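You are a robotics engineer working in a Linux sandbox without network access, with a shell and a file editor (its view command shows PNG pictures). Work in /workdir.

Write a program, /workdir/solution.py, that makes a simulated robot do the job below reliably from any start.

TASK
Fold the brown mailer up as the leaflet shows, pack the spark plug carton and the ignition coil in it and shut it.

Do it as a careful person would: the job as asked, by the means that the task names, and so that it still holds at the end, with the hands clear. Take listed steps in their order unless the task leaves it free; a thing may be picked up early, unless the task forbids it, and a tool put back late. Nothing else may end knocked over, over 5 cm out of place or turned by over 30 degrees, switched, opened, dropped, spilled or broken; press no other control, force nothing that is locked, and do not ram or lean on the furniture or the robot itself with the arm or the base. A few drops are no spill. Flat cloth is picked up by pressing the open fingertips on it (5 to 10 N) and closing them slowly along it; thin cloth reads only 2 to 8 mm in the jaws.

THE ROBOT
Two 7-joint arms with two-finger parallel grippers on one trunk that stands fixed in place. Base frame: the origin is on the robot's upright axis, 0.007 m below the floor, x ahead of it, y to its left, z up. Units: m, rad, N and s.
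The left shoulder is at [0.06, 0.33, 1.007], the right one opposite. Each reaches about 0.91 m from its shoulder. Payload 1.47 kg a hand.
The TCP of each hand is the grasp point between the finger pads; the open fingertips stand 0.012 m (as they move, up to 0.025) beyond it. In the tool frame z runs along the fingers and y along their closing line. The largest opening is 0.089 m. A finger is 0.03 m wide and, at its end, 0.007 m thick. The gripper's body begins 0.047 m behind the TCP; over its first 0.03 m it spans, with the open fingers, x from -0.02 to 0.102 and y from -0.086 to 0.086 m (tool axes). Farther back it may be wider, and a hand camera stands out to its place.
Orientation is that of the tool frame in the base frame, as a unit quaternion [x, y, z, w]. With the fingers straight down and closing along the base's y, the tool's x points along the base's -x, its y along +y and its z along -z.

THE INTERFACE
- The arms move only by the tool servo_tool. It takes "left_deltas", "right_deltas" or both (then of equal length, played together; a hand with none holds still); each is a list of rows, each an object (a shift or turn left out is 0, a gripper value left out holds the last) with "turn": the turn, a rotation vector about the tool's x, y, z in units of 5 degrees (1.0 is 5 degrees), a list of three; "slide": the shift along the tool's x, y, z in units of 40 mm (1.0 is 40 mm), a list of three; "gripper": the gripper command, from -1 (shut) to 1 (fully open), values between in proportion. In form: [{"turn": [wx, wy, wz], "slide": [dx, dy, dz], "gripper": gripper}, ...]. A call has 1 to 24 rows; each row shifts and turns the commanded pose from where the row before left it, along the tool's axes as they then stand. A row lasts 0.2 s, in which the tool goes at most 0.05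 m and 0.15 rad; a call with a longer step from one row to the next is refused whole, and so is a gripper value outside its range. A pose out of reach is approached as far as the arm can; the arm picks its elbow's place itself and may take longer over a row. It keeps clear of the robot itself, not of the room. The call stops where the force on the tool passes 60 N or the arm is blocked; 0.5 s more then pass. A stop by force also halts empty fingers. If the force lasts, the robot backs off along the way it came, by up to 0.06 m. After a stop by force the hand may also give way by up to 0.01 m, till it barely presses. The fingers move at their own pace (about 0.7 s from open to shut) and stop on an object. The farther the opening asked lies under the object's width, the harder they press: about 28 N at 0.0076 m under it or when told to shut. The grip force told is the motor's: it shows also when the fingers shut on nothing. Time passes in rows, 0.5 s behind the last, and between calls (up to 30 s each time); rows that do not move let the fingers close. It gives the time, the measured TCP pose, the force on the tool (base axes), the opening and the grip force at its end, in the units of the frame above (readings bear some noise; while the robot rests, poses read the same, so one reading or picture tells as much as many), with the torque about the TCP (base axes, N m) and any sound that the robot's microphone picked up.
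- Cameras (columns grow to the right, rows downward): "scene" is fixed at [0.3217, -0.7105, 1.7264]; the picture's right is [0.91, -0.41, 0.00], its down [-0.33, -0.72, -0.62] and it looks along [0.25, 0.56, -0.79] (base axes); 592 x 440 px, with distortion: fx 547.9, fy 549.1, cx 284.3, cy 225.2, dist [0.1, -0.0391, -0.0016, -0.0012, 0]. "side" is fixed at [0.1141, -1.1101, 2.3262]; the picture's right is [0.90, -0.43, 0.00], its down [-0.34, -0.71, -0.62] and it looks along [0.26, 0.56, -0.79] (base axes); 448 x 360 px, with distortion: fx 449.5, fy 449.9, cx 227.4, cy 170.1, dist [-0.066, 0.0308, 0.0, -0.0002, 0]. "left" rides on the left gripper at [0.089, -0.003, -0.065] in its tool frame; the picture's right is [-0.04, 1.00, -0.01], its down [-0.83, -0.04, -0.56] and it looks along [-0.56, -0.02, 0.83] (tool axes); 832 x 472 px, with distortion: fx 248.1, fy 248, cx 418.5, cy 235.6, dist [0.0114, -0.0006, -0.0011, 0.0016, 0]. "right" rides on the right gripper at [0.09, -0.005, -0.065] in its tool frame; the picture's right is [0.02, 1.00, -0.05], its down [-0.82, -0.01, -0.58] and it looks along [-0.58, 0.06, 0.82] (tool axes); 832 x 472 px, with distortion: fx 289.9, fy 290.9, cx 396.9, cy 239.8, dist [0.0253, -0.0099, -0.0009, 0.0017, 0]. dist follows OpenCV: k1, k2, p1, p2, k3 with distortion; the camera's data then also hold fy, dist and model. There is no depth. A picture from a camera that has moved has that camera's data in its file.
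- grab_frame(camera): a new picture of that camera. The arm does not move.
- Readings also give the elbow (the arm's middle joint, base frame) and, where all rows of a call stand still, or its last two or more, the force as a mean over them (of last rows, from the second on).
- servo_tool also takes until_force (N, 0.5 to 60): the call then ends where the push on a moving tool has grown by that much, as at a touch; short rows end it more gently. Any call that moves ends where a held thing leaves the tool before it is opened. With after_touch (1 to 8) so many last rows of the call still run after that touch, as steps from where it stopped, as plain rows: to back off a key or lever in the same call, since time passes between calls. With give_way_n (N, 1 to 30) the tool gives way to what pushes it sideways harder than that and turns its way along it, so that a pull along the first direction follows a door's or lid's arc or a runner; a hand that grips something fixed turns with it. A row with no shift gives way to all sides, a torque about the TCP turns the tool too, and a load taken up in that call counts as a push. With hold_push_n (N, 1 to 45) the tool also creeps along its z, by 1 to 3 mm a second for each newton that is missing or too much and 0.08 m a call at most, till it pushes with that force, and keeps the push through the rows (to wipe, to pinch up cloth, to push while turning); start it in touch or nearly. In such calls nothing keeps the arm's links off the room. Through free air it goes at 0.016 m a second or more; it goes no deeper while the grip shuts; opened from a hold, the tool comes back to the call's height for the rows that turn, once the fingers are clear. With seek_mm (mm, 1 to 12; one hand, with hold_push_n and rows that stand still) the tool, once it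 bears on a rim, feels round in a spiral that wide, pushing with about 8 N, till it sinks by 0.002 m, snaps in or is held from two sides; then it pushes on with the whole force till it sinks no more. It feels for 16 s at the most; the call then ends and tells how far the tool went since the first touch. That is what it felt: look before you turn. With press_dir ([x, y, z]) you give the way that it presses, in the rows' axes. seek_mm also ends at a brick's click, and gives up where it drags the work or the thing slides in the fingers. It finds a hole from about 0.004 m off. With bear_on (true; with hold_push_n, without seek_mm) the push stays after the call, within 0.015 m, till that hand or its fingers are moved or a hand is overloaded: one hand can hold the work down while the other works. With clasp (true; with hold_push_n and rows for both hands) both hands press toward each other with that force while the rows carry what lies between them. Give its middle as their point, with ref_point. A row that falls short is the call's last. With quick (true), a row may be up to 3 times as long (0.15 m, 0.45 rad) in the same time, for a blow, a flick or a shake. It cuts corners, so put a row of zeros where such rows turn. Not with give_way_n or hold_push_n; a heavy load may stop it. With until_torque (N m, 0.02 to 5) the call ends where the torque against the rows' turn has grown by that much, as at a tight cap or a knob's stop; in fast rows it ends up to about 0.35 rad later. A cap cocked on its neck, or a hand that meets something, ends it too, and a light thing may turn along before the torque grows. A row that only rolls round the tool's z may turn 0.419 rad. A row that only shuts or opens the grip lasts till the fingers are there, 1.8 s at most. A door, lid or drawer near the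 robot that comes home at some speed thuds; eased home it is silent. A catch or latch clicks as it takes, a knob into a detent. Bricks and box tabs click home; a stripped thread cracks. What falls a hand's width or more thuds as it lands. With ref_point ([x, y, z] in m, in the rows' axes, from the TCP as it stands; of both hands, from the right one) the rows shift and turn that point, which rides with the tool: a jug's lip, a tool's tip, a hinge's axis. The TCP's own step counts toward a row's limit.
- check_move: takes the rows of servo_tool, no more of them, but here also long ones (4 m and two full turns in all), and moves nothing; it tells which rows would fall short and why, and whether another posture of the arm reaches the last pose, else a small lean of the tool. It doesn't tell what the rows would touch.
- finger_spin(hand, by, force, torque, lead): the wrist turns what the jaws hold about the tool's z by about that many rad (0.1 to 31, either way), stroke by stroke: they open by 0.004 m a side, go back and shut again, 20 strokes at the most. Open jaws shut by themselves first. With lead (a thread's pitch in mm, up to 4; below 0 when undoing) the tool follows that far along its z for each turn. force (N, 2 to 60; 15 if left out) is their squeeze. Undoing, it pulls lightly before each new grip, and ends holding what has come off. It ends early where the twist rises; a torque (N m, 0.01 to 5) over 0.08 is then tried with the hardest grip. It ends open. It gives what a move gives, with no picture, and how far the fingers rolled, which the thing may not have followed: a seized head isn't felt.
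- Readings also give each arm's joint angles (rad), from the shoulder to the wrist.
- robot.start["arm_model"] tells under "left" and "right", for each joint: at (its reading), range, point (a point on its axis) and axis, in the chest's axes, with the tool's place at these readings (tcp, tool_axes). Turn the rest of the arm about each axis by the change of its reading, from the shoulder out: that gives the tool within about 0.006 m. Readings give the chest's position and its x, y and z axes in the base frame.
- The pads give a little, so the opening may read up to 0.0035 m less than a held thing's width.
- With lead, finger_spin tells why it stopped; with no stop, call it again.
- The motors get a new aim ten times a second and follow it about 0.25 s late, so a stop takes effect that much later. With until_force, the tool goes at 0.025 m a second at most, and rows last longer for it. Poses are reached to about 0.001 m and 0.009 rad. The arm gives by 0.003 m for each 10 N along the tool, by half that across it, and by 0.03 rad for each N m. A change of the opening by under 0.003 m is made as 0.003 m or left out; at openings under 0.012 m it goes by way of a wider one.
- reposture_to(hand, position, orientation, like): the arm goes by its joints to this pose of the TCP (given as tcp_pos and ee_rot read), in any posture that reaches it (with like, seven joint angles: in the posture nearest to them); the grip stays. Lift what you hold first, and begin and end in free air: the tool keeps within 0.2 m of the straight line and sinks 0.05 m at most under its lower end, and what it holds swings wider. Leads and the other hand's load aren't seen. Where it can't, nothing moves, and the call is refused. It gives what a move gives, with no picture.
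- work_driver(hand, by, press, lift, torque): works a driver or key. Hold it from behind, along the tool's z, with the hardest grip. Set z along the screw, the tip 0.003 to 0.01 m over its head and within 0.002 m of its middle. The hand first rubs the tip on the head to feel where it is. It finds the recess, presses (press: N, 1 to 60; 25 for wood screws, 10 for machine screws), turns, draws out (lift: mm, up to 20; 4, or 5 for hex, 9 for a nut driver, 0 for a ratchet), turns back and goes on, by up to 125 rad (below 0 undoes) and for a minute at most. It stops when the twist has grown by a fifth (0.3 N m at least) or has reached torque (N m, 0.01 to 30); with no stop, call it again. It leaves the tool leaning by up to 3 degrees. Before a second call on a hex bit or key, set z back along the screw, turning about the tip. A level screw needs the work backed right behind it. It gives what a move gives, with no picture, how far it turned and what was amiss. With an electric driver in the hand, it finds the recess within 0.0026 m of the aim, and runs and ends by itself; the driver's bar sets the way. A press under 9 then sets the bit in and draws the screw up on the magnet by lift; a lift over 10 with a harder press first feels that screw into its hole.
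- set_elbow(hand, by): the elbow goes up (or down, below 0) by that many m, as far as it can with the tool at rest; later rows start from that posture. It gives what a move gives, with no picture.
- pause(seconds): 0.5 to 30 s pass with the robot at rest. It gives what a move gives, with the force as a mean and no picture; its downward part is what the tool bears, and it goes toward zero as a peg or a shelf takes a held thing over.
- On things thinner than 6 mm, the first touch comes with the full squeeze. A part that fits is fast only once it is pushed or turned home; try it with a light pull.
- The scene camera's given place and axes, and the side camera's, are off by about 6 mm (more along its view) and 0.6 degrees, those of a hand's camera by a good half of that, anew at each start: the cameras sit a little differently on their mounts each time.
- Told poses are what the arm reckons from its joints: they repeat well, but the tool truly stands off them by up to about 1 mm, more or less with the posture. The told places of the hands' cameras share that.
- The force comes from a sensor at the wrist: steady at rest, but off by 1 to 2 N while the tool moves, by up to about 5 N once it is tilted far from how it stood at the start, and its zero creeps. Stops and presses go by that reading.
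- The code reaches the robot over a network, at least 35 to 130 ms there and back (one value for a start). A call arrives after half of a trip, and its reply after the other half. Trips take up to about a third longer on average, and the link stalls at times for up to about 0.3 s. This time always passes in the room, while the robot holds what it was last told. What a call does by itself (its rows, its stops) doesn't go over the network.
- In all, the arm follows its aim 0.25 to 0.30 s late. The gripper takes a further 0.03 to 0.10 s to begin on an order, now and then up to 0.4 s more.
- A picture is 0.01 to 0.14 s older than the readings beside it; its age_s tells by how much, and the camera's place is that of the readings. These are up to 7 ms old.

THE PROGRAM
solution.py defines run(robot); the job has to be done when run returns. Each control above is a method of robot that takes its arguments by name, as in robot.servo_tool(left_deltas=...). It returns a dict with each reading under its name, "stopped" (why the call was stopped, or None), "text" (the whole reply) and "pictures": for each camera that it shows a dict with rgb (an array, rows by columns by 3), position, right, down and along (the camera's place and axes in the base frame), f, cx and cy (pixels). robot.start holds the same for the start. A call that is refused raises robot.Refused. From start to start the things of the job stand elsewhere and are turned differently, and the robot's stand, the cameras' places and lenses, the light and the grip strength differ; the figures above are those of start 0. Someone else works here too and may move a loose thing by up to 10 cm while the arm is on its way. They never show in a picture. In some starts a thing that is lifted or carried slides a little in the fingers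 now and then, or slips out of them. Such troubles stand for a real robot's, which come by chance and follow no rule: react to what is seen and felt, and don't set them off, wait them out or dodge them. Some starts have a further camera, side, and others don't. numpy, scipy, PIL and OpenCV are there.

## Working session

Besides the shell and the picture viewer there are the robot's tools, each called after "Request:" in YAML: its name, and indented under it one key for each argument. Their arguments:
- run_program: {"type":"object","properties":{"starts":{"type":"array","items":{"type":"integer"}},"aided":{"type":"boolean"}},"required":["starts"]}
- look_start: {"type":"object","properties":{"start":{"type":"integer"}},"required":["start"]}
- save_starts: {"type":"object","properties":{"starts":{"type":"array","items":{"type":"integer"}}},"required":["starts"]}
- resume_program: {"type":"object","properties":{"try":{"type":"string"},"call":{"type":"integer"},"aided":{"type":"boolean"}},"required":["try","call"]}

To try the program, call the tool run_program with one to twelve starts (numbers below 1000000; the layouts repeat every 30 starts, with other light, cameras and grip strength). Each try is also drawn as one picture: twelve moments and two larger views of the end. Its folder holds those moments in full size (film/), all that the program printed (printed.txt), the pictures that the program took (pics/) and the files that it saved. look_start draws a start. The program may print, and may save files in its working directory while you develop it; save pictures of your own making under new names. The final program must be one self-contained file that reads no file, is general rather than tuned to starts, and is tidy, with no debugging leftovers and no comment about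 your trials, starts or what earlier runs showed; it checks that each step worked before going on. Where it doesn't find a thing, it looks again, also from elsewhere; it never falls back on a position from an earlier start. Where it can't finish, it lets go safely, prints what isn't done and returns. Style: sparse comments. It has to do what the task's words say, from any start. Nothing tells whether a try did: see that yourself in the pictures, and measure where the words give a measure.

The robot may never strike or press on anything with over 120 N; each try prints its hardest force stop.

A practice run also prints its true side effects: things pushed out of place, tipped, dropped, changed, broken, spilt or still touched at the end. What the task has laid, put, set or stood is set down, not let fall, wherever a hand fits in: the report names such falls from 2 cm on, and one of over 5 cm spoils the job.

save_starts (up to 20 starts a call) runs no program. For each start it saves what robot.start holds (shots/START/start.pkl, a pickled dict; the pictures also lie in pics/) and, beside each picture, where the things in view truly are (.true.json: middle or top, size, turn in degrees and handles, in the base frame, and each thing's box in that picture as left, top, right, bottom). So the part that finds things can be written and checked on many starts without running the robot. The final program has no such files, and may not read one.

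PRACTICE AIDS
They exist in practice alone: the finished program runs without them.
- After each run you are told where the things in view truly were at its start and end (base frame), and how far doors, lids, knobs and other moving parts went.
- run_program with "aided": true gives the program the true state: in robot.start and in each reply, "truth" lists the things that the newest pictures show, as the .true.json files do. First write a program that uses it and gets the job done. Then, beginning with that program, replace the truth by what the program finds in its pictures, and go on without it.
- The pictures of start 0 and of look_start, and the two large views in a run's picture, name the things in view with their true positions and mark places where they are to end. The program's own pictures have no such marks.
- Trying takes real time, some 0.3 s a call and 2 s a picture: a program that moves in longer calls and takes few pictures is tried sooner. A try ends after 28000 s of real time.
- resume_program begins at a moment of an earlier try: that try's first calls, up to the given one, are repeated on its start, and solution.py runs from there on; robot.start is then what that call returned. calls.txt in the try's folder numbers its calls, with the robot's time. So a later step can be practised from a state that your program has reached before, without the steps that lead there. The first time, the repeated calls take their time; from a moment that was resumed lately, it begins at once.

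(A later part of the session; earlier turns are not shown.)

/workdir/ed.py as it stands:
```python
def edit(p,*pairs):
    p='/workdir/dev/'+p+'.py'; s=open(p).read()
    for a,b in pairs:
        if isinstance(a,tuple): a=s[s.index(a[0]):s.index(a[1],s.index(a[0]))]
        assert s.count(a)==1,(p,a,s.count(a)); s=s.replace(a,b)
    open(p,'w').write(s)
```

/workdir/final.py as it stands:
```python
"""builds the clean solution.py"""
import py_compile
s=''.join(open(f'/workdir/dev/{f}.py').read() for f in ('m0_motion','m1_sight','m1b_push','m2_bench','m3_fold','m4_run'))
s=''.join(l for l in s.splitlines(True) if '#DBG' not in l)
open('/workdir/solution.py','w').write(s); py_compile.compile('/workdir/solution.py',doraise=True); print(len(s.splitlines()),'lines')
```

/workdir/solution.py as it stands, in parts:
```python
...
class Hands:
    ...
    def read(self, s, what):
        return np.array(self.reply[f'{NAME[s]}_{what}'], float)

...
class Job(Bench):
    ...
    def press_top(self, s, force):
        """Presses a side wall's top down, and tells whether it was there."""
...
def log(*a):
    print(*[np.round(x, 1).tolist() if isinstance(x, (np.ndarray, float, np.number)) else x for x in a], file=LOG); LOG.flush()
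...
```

View /tmp/m.png

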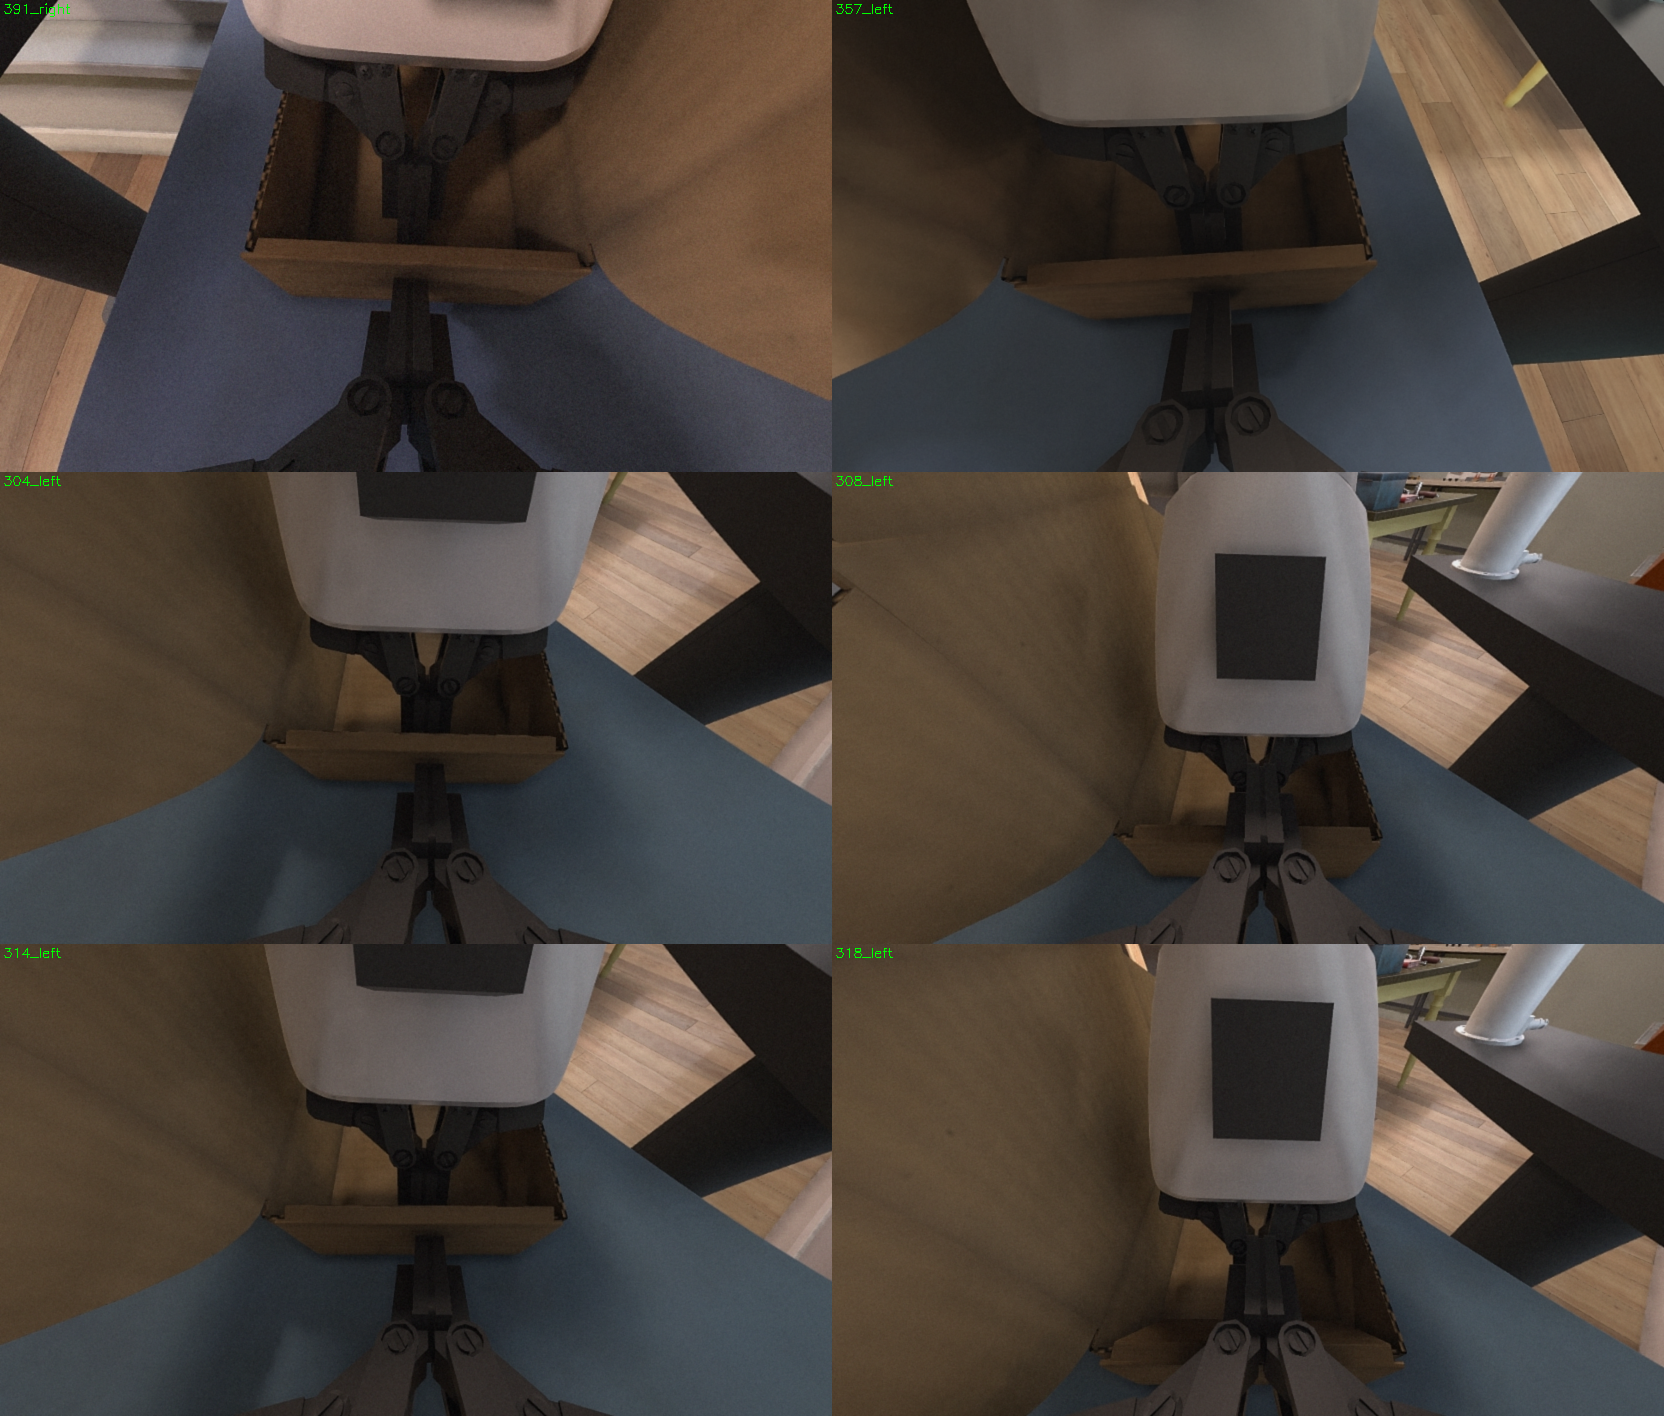

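```bash
cd /workdir && python3 - <<'E'
from ed import edit
edit('m0_motion',
("import re\nfrom functools", '''"""Folds the mailer, packs the carton and the coil, and shuts it.

Lengths are in mm and angles in degrees. A hand's pose is [x, y, z, azimuth, lean x, lean y, gap] of its fingertips.
"""
import re
from functools'''),
("""        except self.robot.Refused as refusal:
            log('refused', s, pose, like, refusal)  #DBG
""","""        except self.robot.Refused:
            log('refused', s, pose, like)  #DBG
"""))
edit('m3_fold',
("""            if hands.clicks >= 2 or not self.press_top(s, 17 + 2 * extra) or hands.clicks >= 2:
                break
""","""            pressed = hands.clicks < 2 and self.press_top(s, 17 + 2 * extra)
            if hands.clicks >= 2 or not pressed:
                break
"""))
E
python3 final.py; python3 -m pyflakes solution.py 2>&1 | head; grep -n "log(\|truth\|record(\|trace(" solution.py; awk 'length>140' solution.py | wc -l; python3 - <<'E'
import ast,re,builtins
s=open('/workdir/solution.py').read()
t=ast.parse(s)
for n in ast.walk(t):
    if isinstance(n,(ast.FunctionDef,ast.ClassDef)) and len(re.findall(r'\b'+n.name+r'\b',s))<2: print('unused',n.name)
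    if isinstance(n,ast.FunctionDef):
        st={x.id for x in ast.walk(n) if isinstance(x,ast.Name) and isinstance(x.ctx,ast.Store)}|{a.arg for a in n.args.args}
        ld={x.id for x in ast.walk(n) if isinstance(x,ast.Name) and isinstance(x.ctx,ast.Load)}
        if st-ld-{'_','self'}: print(n.name,st-ld-{'_','self'})
names={x.id for x in ast.walk(t) if isinstance(x,ast.Name) and isinstance(x.ctx,ast.Load)}
defd={x.id for x in ast.walk(t) if isinstance(x,ast.Name) and isinstance(x.ctx,ast.Store)}|{x.arg for x in ast.walk(t) if isinstance(x,ast.arg)}|{x.name for x in ast.walk(t) if isinstance(x,(ast.FunctionDef,ast.ClassDef))}|{(x.asname or x.name) for x in ast.walk(t) if isinstance(x,ast.alias)}
print(names-defd-set(dir(builtins)))
E
```

```text
1491 lines
python3.13: No module named pyflakes
314:        self.light = np.log(cv2.GaussianBlur(np.float32(picture['rgb']), (0, 0), .8) + 6)
1
unused run
{'trouble'}
```

Request:
run_program:
  starts: [151,152,155,157,158,160,163,164,166,171,172,177]

```text
start 151: the program ran to its end; ended at 774 s after 442 calls; force stops 0; side effects: none; picture: runs/064_start151/film.png
truly, at the start (base frame, m): brown mailer middle [0.454, 0.03, 0.741], turned -32.0 degrees; spark plug carton middle [0.59, -0.321, 0.753], turned 149.0 degrees; brown mailer inside top [0.457, 0.033, 0.742], turned -32.0 degrees; ignition coil middle [0.445, 0.311, 0.751], turned -36.0 degrees; brown mailer left back ear middle [0.404, 0.159, 0.741], turned to 0.0 degrees (shut 90.0, open 0.0); brown mailer left lid wing middle [0.46, 0.224, 0.741], turned to 0.0 degrees (shut 90.0, open 0.0); brown mailer right front ear middle [0.504, -0.099, 0.741], turned to -0.0 degrees (shut 90.0, open 0.0); brown mailer back wall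 middle [0.499, 0.1, 0.741], turned to -0.0 degrees (shut 90.0, open 0.0); brown mailer left outer wall middle [0.356, 0.092, 0.741], turned to -0.0 degrees (shut 90.0, open 0.0); brown mailer lid middle [0.543, 0.17, 0.741], turned to -0.0 degrees (shut 90.0, open 0.0); brown mailer front wall middle [0.41, -0.04, 0.741], turned to 0.0 degrees (shut 90.0, open 0.0); brown mailer left wall top middle [0.33, 0.109, 0.741], turned to -0.0 degrees (shut 90.0, open 0.0); brown mailer left inner wall middle [0.305, 0.124, 0.741], turned to -0.0 degrees (shut 90.0, open 0.0); brown mailer tuck flap middle [0.585, 0.236, 0.741], turned to -0.0 degrees (shut 90.0, open 0.0); brown mailer right outer wall middle [0.553, -0.033, 0.741], turned to -0.0 degrees (shut 90.0, open 0.0); brown mailer right wall top middle [0.579, -0.049, 0.741], turned to 0.0 degrees (shut 90.0, open 0.0)
truly, at the end (base frame, m): brown mailer middle [0.552, 0.007, 0.741], turned -87.0 degrees; spark plug carton middle [0.56, -0.024, 0.755], turned 2.0 degrees; brown mailer inside top [0.556, 0.007, 0.742], turned -87.0 degrees; ignition coil middle [0.558, 0.034, 0.753], turned -177.0 degrees; brown mailer left wall top middle [0.548, 0.094, 0.796], turned to 81.9 degrees (shut 90.0, open 0.0); brown mailer right wall top middle [0.556, -0.08, 0.796], turned to 84.1 degrees (shut 90.0, open 0.0); brown mailer left lid wing middle [0.548, 0.086, 0.773], turned to 91.9 degrees (shut 90.0, open 0.0); brown mailer right lid wing middle [0.555, -0.072, 0.773], turned to 93.5 degrees (shut 90.0, open 0.0); brown mailer left outer wall middle [0.548, 0.096, 0.768], turned to 89.5 degrees (shut 90.0, open 0.0); brown mailer right outer wall middle [0.556, -0.083, 0.768], turned to 89.5 degrees (shut 90.0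, open 0.0); brown mailer left inner wall middle [0.548, 0.09, 0.77], turned to 97.3 degrees (shut 90.0, open 0.0); brown mailer left front ear middle [0.516, 0.092, 0.767], turned to 89.5 degrees (shut 90.0, open 0.0); brown mailer right inner wall middle [0.556, -0.077, 0.769], turned to 95.1 degrees (shut 90.0, open 0.0); brown mailer right front ear middle [0.524, -0.082, 0.767], turned to 89.5 degrees (shut 90.0, open 0.0); brown mailer left back ear middle [0.579, 0.095, 0.766], turned to 89.5 degrees (shut 90.0, open 0.0); brown mailer right back ear middle [0.587, -0.079, 0.766], turned to 89.5 degrees (shut 90.0, open 0.0)
truly, parts that move: brown mailer left back ear turns from 90 (shut) to 0 (open) degrees: 0 at the start, -40.3 to 139.9 on the way, 89.5 at the end; brown mailer left lid wing turns from 90 (shut) to 0 (open) degrees: 0 at the start, 0 to 156.6 on the way, 91.9 at the end; brown mailer right front ear turns from 90 (shut) to 0 (open) degrees: -0 at the start, -49.4 to 151.3 on the way, 89.5 at the end; brown mailer back wall turns from 90 (shut) to 0 (open) degrees: -0 at the start, -0 to 152.8 on the way, 91.2 at the end; brown mailer left outer wall turns from 90 (shut) to 0 (open) degrees: -0 at the start, -0 to 90.6 on the way, 89.5 at the end; brown mailer lid turns from 90 (shut) to 0 (open) degrees: -0 at the start, -5.1 to 91.1 on the way, 91.1 at the end; brown mailer front wall turns from 90 (shut) to 0 (open) degrees: 0 at the start, -0.3 to 153.2 on the way, 89.2 at the end; brown mailer left wall top turns from 90 (shut) to 0 (open) degrees: -0 at the start, -0.2 to 82 on the way, 81.9 at the end
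The mailer is folded, packed and shut.

start 152: the program ran to its end; ended at 1491 s after 882 calls; force stops 2, the hardest at 77 N; side effects: none; picture: runs/064_start152/film.png
truly, at the start (base frame, m): brown mailer middle [0.584, -0.009, 0.75], turned -131.0 degrees; spark plug carton middle [0.643, 0.188, 0.761], turned 7.0 degrees; brown mailer inside top [0.587, -0.012, 0.751], turned -131.0 degrees; ignition coil middle [0.555, -0.271, 0.759], turned 22.0 degrees; brown mailer right inner wall middle [0.467, -0.142, 0.75], turned to 0.0 degrees (shut 90.0, open 0.0); brown mailer right wall top middle [0.487, -0.12, 0.75], turned to 0.0 degrees (shut 90.0, open 0.0); brown mailer right outer wall middle [0.507, -0.097, 0.75], turned to -0.0 degrees (shut 90.0, open 0.0); brown mailer right front ear middle [0.449, -0.039, 0.75], turned to -0.0 degrees (shut 90.0, open 0.0); brown mailer right back ear middle [0.572, -0.147, 0.75], turned to 0.0 degrees (shut 90.0, open 0.0); brown mailer front wall middle [0.522, 0.046, 0.75], turned to 0.0 degrees (shut 90.0, open 0.0); brown mailer left front ear middle [0.596, 0.129, 0.75], turned to -0.0 degrees (shut 90.0, open 0.0); brown mailer right lid wing middle [0.644, -0.195, 0.75], turned to 0.0 degrees (shut 90.0, open 0.0); brown mailer back wall middle [0.647, -0.064, 0.75], turned to -0.0 degrees (shut 90.0, open 0.0); brown mailer left outer wall middle [0.661, 0.079, 0.75], turned to -0.0 degrees (shut 90.0, open 0.0); brown mailer left wall top middle [0.681, 0.101, 0.75], turned to 0.0 degrees (shut 90.0, open 0.0); brown mailer left inner wall middle [0.701, 0.124, 0.75], turned to 0.0 degrees (shut 90.0, open 0.0)
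truly, at the end (base frame, m): brown mailer middle [0.547, 0.057, 0.75], turned -83.0 degrees; spark plug carton middle [0.551, 0.089, 0.764], turned 8.0 degrees; brown mailer inside top [0.55, 0.058, 0.751], turned -83.0 degrees; ignition coil middle [0.56, 0.034, 0.762], turned -172.0 degrees; brown mailer right wall top middle [0.556, -0.029, 0.805], turned to 84.7 degrees (shut 90.0, open 0.0); brown mailer left wall top middle [0.537, 0.144, 0.804], turned to 93.4 degrees (shut 90.0, open 0.0); brown mailer left lid wing middle [0.537, 0.137, 0.782], turned to 89.8 degrees (shut 90.0, open 0.0); brown mailer right lid wing middle [0.555, -0.021, 0.782], turned to 91.5 degrees (shut 90.0, open 0.0); brown mailer left outer wall middle [0.536, 0.147, 0.777], turned to 89.5 degrees (shut 90.0, open 0.0); brown mailer right outer wall middle [0.557, -0.032, 0.777], turned to 89.5 degrees (shut 90.0, open 0.0); brown mailer right inner wall middle [0.556, -0.026, 0.778], turned to 94.6 degrees (shut 90.0, open 0.0); brown mailer left front ear middle [0.505, 0.14, 0.776], turned to 89.5 degrees (shut 90.0, open 0.0); brown mailer left inner wall middle [0.537, 0.141, 0.777], turned to 85.9 degrees (shut 90.0, open 0.0); brown mailer right front ear middle [0.525, -0.032, 0.776], turned to 89.5 degrees (shut 90.0, open 0.0); brown mailer left back ear middle [0.567, 0.147, 0.775], turned to 89.5 degrees (shut 90.0, open 0.0); brown mailer right back ear middle [0.587, -0.025, 0.775], turned to 89.5 degrees (shut 90.0, open 0.0)
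truly, parts that move: brown mailer right inner wall turns from 90 (shut) to 0 (open) degrees: 0 at the start, -1 to 107.8 on the way, 94.6 at the end; brown mailer right wall top turns from 90 (shut) to 0 (open) degrees: 0 at the start, -0.1 to 101 on the way, 84.7 at the end; brown mailer right outer wall turns from 90 (shut) to 0 (open) degrees: -0 at the start, -0.6 to 90.5 on the way, 89.5 at the end; brown mailer right front ear turns from 90 (shut) to 0 (open) degrees: -0 at the start, -16.6 to 150.6 on the way, 89.5 at the end; brown mailer right back ear turns from 90 (shut) to 0 (open) degrees: 0 at the start, -31.1 to 146.6 on the way, 89.5 at the end; brown mailer front wall turns from 90 (shut) to 0 (open) degrees: 0 at the start, 0 to 143.3 on the way, 89.2 at the end; brown mailer left front ear turns from 90 (shut) to 0 (open) degrees: -0 at the start, -16.6 to 151.2 on the way, 89.5 at the end; brown mailer right lid wing turns from 90 (shut) to 0 (open) degrees: 0 at the start, 0 to 155.6 on the way, 91.5 at the end
fold the left side wall: the fold stands at -0 degrees
fold the left side wall: a move was stopped: stopped in row 4 (left hand): the force on the tool passed its limit at 77 N (the readings are from after the stop); the commanded pose is now the measured one
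fold the left side wall: a move was stopped: stopped in row 4 (left hand): the force on the tool passed its limit at 75 N (the readings are from after the stop); the commanded pose is now the measured one
fold the left side wall: the fold stands at 114 degrees
fold the right side wall: the fold stands at 4 degrees
pack the carton: a move was stopped: stopped in row 15 (left hand): the held thing left the tool; the commanded pose is now the measured one
pack the coil: a move was stopped: stopped in row 16 (right hand): the held thing left the tool; the commanded pose is now the measured one
The mailer is folded, packed and shut.

start 155: the program ran to its end; ended at 917 s after 542 calls; force stops 0; side effects: none; picture: runs/064_start155/film.png
truly, at the start (base frame, m): brown mailer middle [0.571, -0.058, 0.737], turned -70.0 degrees; spark plug carton middle [0.684, -0.467, 0.748], turned -147.0 degrees; brown mailer inside top [0.575, -0.057, 0.738], turned -70.0 degrees; ignition coil middle [0.708, 0.154, 0.746], turned 76.0 degrees; brown mailer left inner wall middle [0.51, 0.108, 0.737], turned to 0.0 degrees (shut 90.0, open 0.0); brown mailer left wall top middle [0.52, 0.08, 0.737], turned to 0.0 degrees (shut 90.0, open 0.0); brown mailer left outer wall middle [0.531, 0.052, 0.737], turned to -0.0 degrees (shut 90.0, open 0.0); brown mailer left front ear middle [0.455, 0.018, 0.737], turned to -0.0 degrees (shut 90.0, open 0.0); brown mailer left back ear middle [0.61, 0.074, 0.737], turned to 0.0 degrees (shut 90.0, open 0.0); brown mailer left lid wing middle [0.693, 0.093, 0.737], turned to 0.0 degrees (shut 90.0, open 0.0); brown mailer front wall middle [0.493, -0.087, 0.737], turned to 0.0 degrees (shut 90.0, open 0.0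); brown mailer back wall middle [0.649, -0.029, 0.737], turned to -0.0 degrees (shut 90.0, open 0.0)
truly, at the end (base frame, m): brown mailer middle [0.55, -0.089, 0.737], turned -92.0 degrees; spark plug carton middle [0.558, -0.119, 0.75], turned -2.0 degrees; brown mailer inside top [0.554, -0.089, 0.738], turned -92.0 degrees; ignition coil middle [0.557, -0.062, 0.749], turned -1.0 degrees; brown mailer right wall top middle [0.547, -0.176, 0.792], turned to 83.6 degrees (shut 90.0, open 0.0); brown mailer left wall top middle [0.553, -0.002, 0.792], turned to 83.5 degrees (shut 90.0, open 0.0); brown mailer right lid wing middle [0.547, -0.169, 0.769], turned to 89.0 degrees (shut 90.0, open 0.0); brown mailer left lid wing middle [0.553, -0.01, 0.769], turned to 91.6 degrees (shut 90.0, open 0.0); brown mailer right outer wall middle [0.547, -0.179, 0.764], turned to 89.5 degrees (shut 90.0, open 0.0); brown mailer right inner wall middle [0.547, -0.172, 0.765], turned to 95.6 degrees (shut 90.0, open 0.0); brown mailer left outer wall middle [0.553, 0.001, 0.764], turned to 89.5 degrees (shut 90.0, open 0.0); brown mailer right front ear middle [0.515, -0.174, 0.763], turned to 89.5 degrees (shut 90.0, open 0.0); brown mailer left inner wall middle [0.553, -0.005, 0.765], turned to 95.7 degrees (shut 90.0, open 0.0); brown mailer left front ear middle [0.521, -0.001, 0.763], turned to 89.5 degrees (shut 90.0, open 0.0); brown mailer right back ear middle [0.578, -0.177, 0.762], turned to 89.5 degrees (shut 90.0, open 0.0); brown mailer left back ear middle [0.584, -0.003, 0.762], turned to 89.5 degrees (shut 90.0, open 0.0)
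truly, parts that move: brown mailer left inner wall turns from 90 (shut) to 0 (open) degrees: 0 at the start, 0 to 109 on the way, 95.7 at the end; brown mailer left wall top turns from 90 (shut) to 0 (open) degrees: 0 at the start, -0.2 to 97.7 on the way, 83.5 at the end; brown mailer left outer wall turns from 90 (shut) to 0 (open) degrees: -0 at the start, -0 to 90.5 on the way, 89.5 at the end; brown mailer left front ear turns from 90 (shut) to 0 (open) degrees: -0 at the start, -31.4 to 149.5 on the way, 89.5 at the end; brown mailer left back ear turns from 90 (shut) to 0 (open) degrees: 0 at the start, -54.1 to 143.6 on the way, 89.5 at the end; brown mailer left lid wing turns from 90 (shut) to 0 (open) degrees: 0 at the start, 0 to 156.1 on the way, 91.6 at the end; brown mailer front wall turns from 90 (shut) to 0 (open) degrees: 0 at the start, -3 to 149 on the way, 89.2 at the end; brown mailer back wall turns from 90 (shut) to 0 (open) degrees: -0 at the start, -0 to 156.4 on the way, 90.9 at the end
crease the back wall: a move was stopped: stopped in row 3 (left hand): the held thing left the tool; the commanded pose is now the measured one
pack the coil: a move was stopped: stopped in row 24 (left hand): the held thing left the tool; the commanded pose is now the measured one
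The mailer is folded, packed and shut.

start 157: the program ran to its end; ended at 735 s after 407 calls; force stops 0; side effects: none; picture: runs/064_start157/film.png
truly, at the start (base frame, m): brown mailer middle [0.593, -0.028, 0.739], turned -100.0 degrees; spark plug carton middle [0.674, -0.309, 0.752], turned 40.0 degrees; brown mailer inside top [0.597, -0.029, 0.741], turned -100.0 degrees; ignition coil middle [0.748, 0.234, 0.75], turned 121.0 degrees; brown mailer left front ear middle [0.531, 0.095, 0.739], turned to -0.0 degrees (shut 90.0, open 0.0); brown mailer right front ear middle [0.494, -0.124, 0.739], turned to -0.0 degrees (shut 90.0, open 0.0); brown mailer right inner wall middle [0.564, -0.202, 0.739], turned to 0.0 degrees (shut 90.0, open 0.0); brown mailer right wall top middle [0.569, -0.173, 0.739], turned to 0.0 degrees (shut 90.0, open 0.0); brown mailer right outer wall middle [0.574, -0.144, 0.739], turned to -0.0 degrees (shut 90.0, open 0.0); brown mailer left inner wall middle [0.623, 0.146, 0.739], turned to 0.0 degrees (shut 90.0, open 0.0); brown mailer left wall top middle [0.618, 0.117, 0.739], turned to 0.0 degrees (shut 90.0, open 0.0); brown mailer left outer wall middle [0.613, 0.087, 0.739], turned to -0.0 degrees (shut 90.0, open 0.0); brown mailer front wall middle [0.511, -0.014, 0.739], turned to -0.0 degrees (shut 90.0, open 0.0); brown mailer right back ear middle [0.656, -0.152, 0.739], turned to 0.0 degrees (shut 90.0, open 0.0); brown mailer left back ear middle [0.693, 0.068, 0.739], turned to 0.0 degrees (shut 90.0, open 0.0); brown mailer back wall middle [0.676, -0.042, 0.739], turned to -0.0 degrees (shut 90.0, open 0.0)
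truly, at the end (base frame, m): brown mailer middle [0.572, -0.05, 0.739], turned -95.0 degrees; spark plug carton middle [0.577, -0.08, 0.754], turned 174.0 degrees; brown mailer inside top [0.576, -0.05, 0.741], turned -95.0 degrees; ignition coil middle [0.582, -0.023, 0.752], turned 175.0 degrees; brown mailer left wall top middle [0.58, 0.037, 0.794], turned to 83.1 degrees (shut 90.0, open 0.0); brown mailer right wall top middle [0.564, -0.136, 0.794], turned to 83.6 degrees (shut 90.0, open 0.0); brown mailer left lid wing middle [0.579, 0.03, 0.772], turned to 89.5 degrees (shut 90.0, open 0.0); brown mailer left outer wall middle [0.58, 0.04, 0.767], turned to 89.5 degrees (shut 90.0, open 0.0); brown mailer right lid wing middle [0.564, -0.129, 0.772], turned to 88.9 degrees (shut 90.0, open 0.0); brown mailer left inner wall middle [0.58, 0.034, 0.768], turned to 96.1 degrees (shut 90.0, open 0.0); brown mailer left front ear middle [0.548, 0.04, 0.766], turned to 89.5 degrees (shut 90.0, open 0.0); brown mailer right outer wall middle [0.563, -0.139, 0.767], turned to 89.5 degrees (shut 90.0, open 0.0); brown mailer right inner wall middle [0.564, -0.133, 0.768], turned to 95.6 degrees (shut 90.0, open 0.0); brown mailer right front ear middle [0.532, -0.133, 0.766], turned to 89.5 degrees (shut 90.0, open 0.0); brown mailer left back ear middle [0.611, 0.034, 0.765], turned to 89.5 degrees (shut 90.0, open 0.0); brown mailer right back ear middle [0.595, -0.139, 0.765], turned to 89.5 degrees (shut 90.0, open 0.0)
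truly, parts that move: brown mailer left front ear turns from 90 (shut) to 0 (open) degrees: -0 at the start, -22.7 to 149.7 on the way, 89.5 at the end; brown mailer right front ear turns from 90 (shut) to 0 (open) degrees: -0 at the start, -22.7 to 150.6 on the way, 89.5 at the end; brown mailer right inner wall turns from 90 (shut) to 0 (open) degrees: 0 at the start, 0 to 107.4 on the way, 95.6 at the end; brown mailer right wall top turns from 90 (shut) to 0 (open) degrees: 0 at the start, 0 to 101 on the way, 83.6 at the end; brown mailer right outer wall turns from 90 (shut) to 0 (open) degrees: -0 at the start, -0 to 90.5 on the way, 89.5 at the end; brown mailer left inner wall turns from 90 (shut) to 0 (open) degrees: 0 at the start, 0 to 109 on the way, 96.1 at the end; brown mailer left wall top turns from 90 (shut) to 0 (open) degrees: 0 at the start, -0.2 to 98.9 on the way, 83.1 at the end; brown mailer left outer wall turns from 90 (shut) to 0 (open) degrees: -0 at the start, -0 to 90.5 on the way, 89.5 at the end
The mailer is folded, packed and shut.

start 158: the program ran to its end; ended at 831 s after 482 calls; force stops 1, the hardest at 65 N; side effects: none; picture: runs/064_start158/film.png
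truly, at the start (base frame, m): brown mailer middle [0.582, -0.1, 0.74], turned -33.0 degrees; spark plug carton middle [0.531, -0.436, 0.753], turned 13.0 degrees; brown mailer inside top [0.584, -0.097, 0.741], turned -33.0 degrees; ignition coil middle [0.541, 0.256, 0.749], turned -146.0 degrees; brown mailer left back ear middle [0.534, 0.03, 0.74], turned to 0.0 degrees (shut 90.0, open 0.0); brown mailer left lid wing middle [0.59, 0.095, 0.74], turned to 0.0 degrees (shut 90.0, open 0.0); brown mailer front wall middle [0.537, -0.169, 0.74], turned to 0.0 degrees (shut 90.0, open 0.0); brown mailer left inner wall middle [0.434, -0.003, 0.74], turned to -0.0 degrees (shut 90.0, open 0.0); brown mailer left wall top middle [0.459, -0.019, 0.74], turned to -0.0 degrees (shut 90.0, open 0.0); brown mailer left outer wall middle [0.484, -0.036, 0.74], turned to -0.0 degrees (shut 90.0, open 0.0); brown mailer left front ear middle [0.444, -0.108, 0.74], turned to -0.0 degrees (shut 90.0, open 0.0); brown mailer right front ear middle [0.63, -0.23, 0.74], turned to -0.0 degrees (shut 90.0, open 0.0); brown mailer back wall middle [0.628, -0.03, 0.74], turned to -0.0 degrees (shut 90.0, open 0.0); brown mailer lid middle [0.673, 0.039, 0.74], turned to -0.0 degrees (shut 90.0, open 0.0); brown mailer tuck flap middle [0.716, 0.104, 0.74], turned to -0.0 degrees (shut 90.0, open 0.0); brown mailer right outer wall middle [0.68, -0.164, 0.74], turned to -0.0 degrees (shut 90.0, open 0.0)
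truly, at the end (base frame, m): brown mailer middle [0.553, -0.081, 0.74], turned -94.0 degrees; brown mailer inside top [0.557, -0.081, 0.741], turned -94.0 degrees; ignition coil middle [0.564, -0.056, 0.752], turned -2.0 degrees; brown mailer left wall top middle [0.559, 0.006, 0.795], turned to 82.0 degrees (shut 90.0, open 0.0); brown mailer right wall top middle [0.547, -0.168, 0.795], turned to 84.7 degrees (shut 90.0, open 0.0); brown mailer left lid wing middle [0.559, -0.001, 0.772], turned to 89.2 degrees (shut 90.0, open 0.0); brown mailer right lid wing middle [0.548, -0.16, 0.772], turned to 90.6 degrees (shut 90.0, open 0.0); brown mailer left outer wall middle [0.56, 0.008, 0.767], turned to 89.5 degrees (shut 90.0, open 0.0); brown mailer left inner wall middle [0.559, 0.002, 0.768], turned to 97.2 degrees (shut 90.0, open 0.0); brown mailer right outer wall middle [0.547, -0.171, 0.767], turned to 89.5 degrees (shut 90.0, open 0.0); brown mailer left front ear middle [0.528, 0.008, 0.766], turned to 89.5 degrees (shut 90.0, open 0.0); brown mailer right inner wall middle [0.548, -0.165, 0.768], turned to 94.6 degrees (shut 90.0, open 0.0); brown mailer left back ear middle [0.591, 0.003, 0.765], turned to 89.5 degrees (shut 90.0, open 0.0); brown mailer right back ear middle [0.579, -0.17, 0.765], turned to 89.5 degrees (shut 90.0, open 0.0); brown mailer lid middle [0.554, -0.081, 0.792], turned to 91.5 degrees (shut 90.0, open 0.0); brown mailer front wall middle [0.497, -0.077, 0.767], turned to 89.3 degrees (shut 90.0, open 0.0)
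truly, parts that move: brown mailer left back ear turns from 90 (shut) to 0 (open) degrees: 0 at the start, -33.9 to 143.1 on the way, 89.5 at the end; brown mailer left lid wing turns from 90 (shut) to 0 (open) degrees: 0 at the start, 0 to 152.6 on the way, 89.2 at the end; brown mailer front wall turns from 90 (shut) to 0 (open) degrees: 0 at the start, -2.4 to 148.3 on the way, 89.3 at the end; brown mailer left inner wall turns from 90 (shut) to 0 (open) degrees: -0 at the start, -0 to 111.5 on the way, 97.2 at the end; brown mailer left wall top turns from 90 (shut) to 0 (open) degrees: -0 at the start, -0.2 to 82 on the way, 82 at the end; brown mailer left outer wall turns from 90 (shut) to 0 (open) degrees: -0 at the start, -0 to 90.9 on the way, 89.5 at the end; brown mailer left front ear turns from 90 (shut) to 0 (open) degrees: -0 at the start, -28.4 to 149.9 on the way, 89.5 at the end; brown mailer right front ear turns from 90 (shut) to 0 (open) degrees: -0 at the start, -28.4 to 149.8 on the way, 89.5 at the end
fold the left side wall: a move was stopped: stopped in row 4 (left hand): the force on the tool passed its limit at 65 N (the readings are from after the stop); the commanded pose is now the measured one
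The mailer is folded, packed and shut.

start 160: the program ran to its end; ended at 854 s after 500 calls; force stops 0; side effects: none; picture: runs/064_start160/film.png
truly, at the start (base frame, m): brown mailer middle [0.582, -0.134, 0.741], turned -117.0 degrees; spark plug carton middle [0.594, 0.141, 0.753], turned 167.0 degrees; brown mailer inside top [0.586, -0.136, 0.742], turned -117.0 degrees; ignition coil middle [0.493, -0.407, 0.751], turned -114.0 degrees; brown mailer right inner wall middle [0.503, -0.292, 0.741], turned to 0.0 degrees (shut 90.0, open 0.0); brown mailer right wall top middle [0.516, -0.266, 0.741], turned to 0.0 degrees (shut 90.0, open 0.0); brown mailer right front ear middle [0.459, -0.197, 0.741], turned to -0.0 degrees (shut 90.0, open 0.0); brown mailer right outer wall middle [0.53, -0.239, 0.741], turned to -0.0 degrees (shut 90.0, open 0.0); brown mailer right back ear middle [0.606, -0.271, 0.741], turned to 0.0 degrees (shut 90.0, open 0.0); brown mailer left front ear middle [0.559, 0.002, 0.741], turned to -0.0 degrees (shut 90.0, open 0.0); brown mailer front wall middle [0.508, -0.097, 0.741], turned to 0.0 degrees (shut 90.0, open 0.0); brown mailer right lid wing middle [0.687, -0.299, 0.741], turned to 0.0 degrees (shut 90.0, open 0.0); brown mailer left outer wall middle [0.635, -0.03, 0.741], turned to -0.0 degrees (shut 90.0, open 0.0); brown mailer left wall top middle [0.649, -0.003, 0.741], turned to 0.0 degrees (shut 90.0, open 0.0); brown mailer left inner wall middle [0.662, 0.024, 0.741], turned to 0.0 degrees (shut 90.0, open 0.0); brown mailer back wall middle [0.657, -0.172, 0.741], turned to -0.0 degrees (shut 90.0, open 0.0)
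truly, at the end (base frame, m): brown mailer middle [0.552, -0.135, 0.741], turned -95.0 degrees; spark plug carton middle [0.559, -0.105, 0.755], turned -4.0 degrees; brown mailer inside top [0.556, -0.135, 0.742], turned -95.0 degrees; ignition coil middle [0.557, -0.162, 0.753], turned -2.0 degrees; brown mailer left wall top middle [0.559, -0.048, 0.795], turned to 83.0 degrees (shut 90.0, open 0.0); brown mailer right wall top middle [0.545, -0.222, 0.795], turned to 83.3 degrees (shut 90.0, open 0.0); brown mailer left lid wing middle [0.558, -0.055, 0.773], turned to 88.9 degrees (shut 90.0, open 0.0); brown mailer right lid wing middle [0.545, -0.215, 0.773], turned to 88.9 degrees (shut 90.0, open 0.0); brown mailer left outer wall middle [0.559, -0.045, 0.768], turned to 89.5 degrees (shut 90.0, open 0.0); brown mailer right outer wall middle [0.545, -0.224, 0.768], turned to 89.5 degrees (shut 90.0, open 0.0); brown mailer left inner wall middle [0.559, -0.052, 0.769], turned to 96.2 degrees (shut 90.0, open 0.0); brown mailer right inner wall middle [0.545, -0.218, 0.769], turned to 95.9 degrees (shut 90.0, open 0.0); brown mailer right front ear middle [0.513, -0.219, 0.767], turned to 89.5 degrees (shut 90.0, open 0.0); brown mailer left front ear middle [0.527, -0.046, 0.767], turned to 89.5 degrees (shut 90.0, open 0.0); brown mailer left back ear middle [0.59, -0.051, 0.766], turned to 89.5 degrees (shut 90.0, open 0.0); brown mailer right back ear middle [0.576, -0.224, 0.766], turned to 89.5 degrees (shut 90.0, open 0.0)
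truly, parts that move: brown mailer right inner wall turns from 90 (shut) to 0 (open) degrees: 0 at the start, 0 to 107.7 on the way, 95.9 at the end; brown mailer right wall top turns from 90 (shut) to 0 (open) degrees: 0 at the start, 0 to 101.2 on the way, 83.3 at the end; brown mailer right front ear turns from 90 (shut) to 0 (open) degrees: -0 at the start, -25.3 to 150.6 on the way, 89.5 at the end; brown mailer right outer wall turns from 90 (shut) to 0 (open) degrees: -0 at the start, -0 to 90.5 on the way, 89.5 at the end; brown mailer right back ear turns from 90 (shut) to 0 (open) degrees: 0 at the start, -42 to 141.7 on the way, 89.5 at the end; brown mailer left front ear turns from 90 (shut) to 0 (open) degrees: -0 at the start, -25.3 to 150.9 on the way, 89.5 at the end; brown mailer front wall turns from 90 (shut) to 0 (open) degrees: 0 at the start, -2.4 to 146.4 on the way, 89.3 at the end; brown mailer right lid wing turns from 90 (shut) to 0 (open) degrees: 0 at the start, 0 to 151.6 on the way, 88.9 at the end
pack the coil: the coil has moved
The mailer is folded, packed and shut.

start 163: the program ran to its end; ended at 1166 s after 694 calls; force stops 0; side effects: none; picture: runs/064_start163/film.png
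truly, at the start (base frame, m): brown mailer middle [0.621, -0.115, 0.736], turned 20.0 degrees; spark plug carton middle [0.566, 0.208, 0.747], turned 23.0 degrees; brown mailer inside top [0.619, -0.111, 0.737], turned 20.0 degrees; ignition coil middle [0.642, -0.445, 0.747], turned 112.0 degrees; brown mailer left inner wall middle [0.455, -0.176, 0.736], turned to -0.0 degrees (shut 90.0, open 0.0); brown mailer left wall top middle [0.483, -0.166, 0.736], turned to -0.0 degrees (shut 90.0, open 0.0); brown mailer left outer wall middle [0.511, -0.155, 0.736], turned to -0.0 degrees (shut 90.0, open 0.0); brown mailer left lid wing middle [0.469, 0.008, 0.736], turned to 0.0 degrees (shut 90.0, open 0.0); brown mailer left front ear middle [0.545, -0.23, 0.736], turned to -0.0 degrees (shut 90.0, open 0.0); brown mailer tuck flap middle [0.536, 0.114, 0.736], turned to -0.0 degrees (shut 90.0, open 0.0); brown mailer left back ear middle [0.488, -0.076, 0.736], turned to 0.0 degrees (shut 90.0, open 0.0); brown mailer lid middle [0.563, 0.041, 0.736], turned to -0.0 degrees (shut 90.0, open 0.0); brown mailer back wall middle [0.592, -0.036, 0.736], turned to -0.0 degrees (shut 90.0, open 0.0); brown mailer front wall middle [0.649, -0.193, 0.736], turned to 0.0 degrees (shut 90.0, open 0.0); brown mailer right lid wing middle [0.656, 0.077, 0.736], turned to 0.0 degrees (shut 90.0, open 0.0)
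truly, at the end (base frame, m): brown mailer middle [0.553, -0.084, 0.736], turned -94.0 degrees; spark plug carton middle [0.561, -0.053, 0.749], turned 176.0 degrees; brown mailer inside top [0.557, -0.084, 0.737], turned -94.0 degrees; ignition coil middle [0.557, -0.111, 0.749], turned 177.0 degrees; brown mailer left wall top middle [0.559, 0.003, 0.791], turned to 85.2 degrees (shut 90.0, open 0.0); brown mailer right wall top middle [0.547, -0.171, 0.791], turned to 84.3 degrees (shut 90.0, open 0.0); brown mailer left lid wing middle [0.558, -0.004, 0.768], turned to 88.9 degrees (shut 90.0, open 0.0); brown mailer left outer wall middle [0.559, 0.006, 0.763], turned to 89.5 degrees (shut 90.0, open 0.0); brown mailer left front ear middle [0.527, 0.005, 0.762], turned to 89.5 degrees (shut 90.0, open 0.0); brown mailer left inner wall middle [0.558, -0.001, 0.764], turned to 94.0 degrees (shut 90.0, open 0.0); brown mailer right lid wing middle [0.547, -0.163, 0.768], turned to 91.0 degrees (shut 90.0, open 0.0); brown mailer right outer wall middle [0.546, -0.174, 0.763], turned to 89.5 degrees (shut 90.0, open 0.0); brown mailer right front ear middle [0.515, -0.168, 0.762], turned to 89.5 degrees (shut 90.0, open 0.0); brown mailer right inner wall middle [0.547, -0.167, 0.764], turned to 94.9 degrees (shut 90.0, open 0.0); brown mailer left back ear middle [0.59, 0.0, 0.761], turned to 89.5 degrees (shut 90.0, open 0.0); brown mailer right back ear middle [0.578, -0.173, 0.761], turned to 89.5 degrees (shut 90.0, open 0.0)
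truly, parts that move: brown mailer left inner wall turns from 90 (shut) to 0 (open) degrees: -0 at the start, -0.3 to 115.1 on the way, 94 at the end; brown mailer left wall top turns from 90 (shut) to 0 (open) degrees: -0 at the start, -0.2 to 85.3 on the way, 85.2 at the end; brown mailer left outer wall turns from 90 (shut) to 0 (open) degrees: -0 at the start, -0.1 to 91 on the way, 89.5 at the end; brown mailer left lid wing turns from 90 (shut) to 0 (open) degrees: 0 at the start, 0 to 153.6 on the way, 88.9 at the end; brown mailer left front ear turns from 90 (shut) to 0 (open) degrees: -0 at the start, -54.6 to 153.1 on the way, 89.5 at the end; brown mailer tuck flap turns from 90 (shut) to 0 (open) degrees: -0 at the start, -0.1 to 124.6 on the way, 88.3 at the end; brown mailer left back ear turns from 90 (shut) to 0 (open) degrees: 0 at the start, -42 to 140.6 on the way, 89.5 at the end; brown mailer lid turns from 90 (shut) to 0 (open) degrees: -0 at the start, -5.1 to 91.3 on the way, 91.2 at the end
fold the left side wall: the fold stands at 54 degrees
The mailer is folded, packed and shut.

start 164: the program ran to its end; ended at 872 s after 526 calls; force stops 0; side effects: none; picture: runs/064_start164/film.png
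truly, at the start (base frame, m): brown mailer middle [0.62, -0.088, 0.738], turned 18.0 degrees; spark plug carton middle [0.497, 0.255, 0.75], turned -74.0 degrees; brown mailer inside top [0.619, -0.084, 0.739], turned 18.0 degrees; ignition coil middle [0.474, -0.296, 0.747], turned -1.0 degrees; brown mailer left front ear middle [0.54, -0.201, 0.738], turned to -0.0 degrees (shut 90.0, open 0.0); brown mailer left inner wall middle [0.452, -0.143, 0.738], turned to 0.0 degrees (shut 90.0, open 0.0); brown mailer left wall top middle [0.48, -0.134, 0.738], turned to 0.0 degrees (shut 90.0, open 0.0); brown mailer left outer wall middle [0.509, -0.125, 0.738], turned to -0.0 degrees (shut 90.0, open 0.0); brown mailer left lid wing middle [0.473, 0.04, 0.738], turned to 0.0 degrees (shut 90.0, open 0.0); brown mailer tuck flap middle [0.544, 0.144, 0.738], turned to -0.0 degrees (shut 90.0, open 0.0); brown mailer lid middle [0.569, 0.069, 0.738], turned to -0.0 degrees (shut 90.0, open 0.0); brown mailer front wall middle [0.646, -0.167, 0.738], turned to 0.0 degrees (shut 90.0, open 0.0); brown mailer left back ear middle [0.489, -0.045, 0.738], turned to 0.0 degrees (shut 90.0, open 0.0); brown mailer back wall middle [0.594, -0.009, 0.738], turned to -0.0 degrees (shut 90.0, open 0.0); brown mailer right lid wing middle [0.663, 0.102, 0.738], turned to 0.0 degrees (shut 90.0, open 0.0); brown mailer right back ear middle [0.701, 0.024, 0.738], turned to 0.0 degrees (shut 90.0, open 0.0)
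truly, at the end (base frame, m): brown mailer middle [0.55, 0.008, 0.738], turned -92.0 degrees; spark plug carton middle [0.558, 0.039, 0.753], turned -3.0 degrees; brown mailer inside top [0.554, 0.008, 0.739], turned -92.0 degrees; ignition coil middle [0.56, -0.019, 0.749], turned 178.0 degrees; brown mailer right wall top middle [0.547, -0.079, 0.792], turned to 84.5 degrees (shut 90.0, open 0.0); brown mailer left wall top middle [0.554, 0.095, 0.793], turned to 82.6 degrees (shut 90.0, open 0.0); brown mailer right lid wing middle [0.547, -0.072, 0.77], turned to 88.9 degrees (shut 90.0, open 0.0); brown mailer left lid wing middle [0.553, 0.087, 0.77], turned to 91.8 degrees (shut 90.0, open 0.0); brown mailer right outer wall middle [0.547, -0.081, 0.765], turned to 89.5 degrees (shut 90.0, open 0.0); brown mailer left outer wall middle [0.554, 0.098, 0.765], turned to 89.5 degrees (shut 90.0, open 0.0); brown mailer right inner wall middle [0.547, -0.075, 0.766], turned to 94.7 degrees (shut 90.0, open 0.0); brown mailer right front ear middle [0.515, -0.077, 0.764], turned to 89.5 degrees (shut 90.0, open 0.0); brown mailer left inner wall middle [0.554, 0.092, 0.766], turned to 96.6 degrees (shut 90.0, open 0.0); brown mailer left front ear middle [0.522, 0.096, 0.764], turned to 89.5 degrees (shut 90.0, open 0.0); brown mailer right back ear middle [0.578, -0.08, 0.763], turned to 89.5 degrees (shut 90.0, open 0.0); brown mailer left back ear middle [0.585, 0.094, 0.763], turned to 89.5 degrees (shut 90.0, open 0.0)
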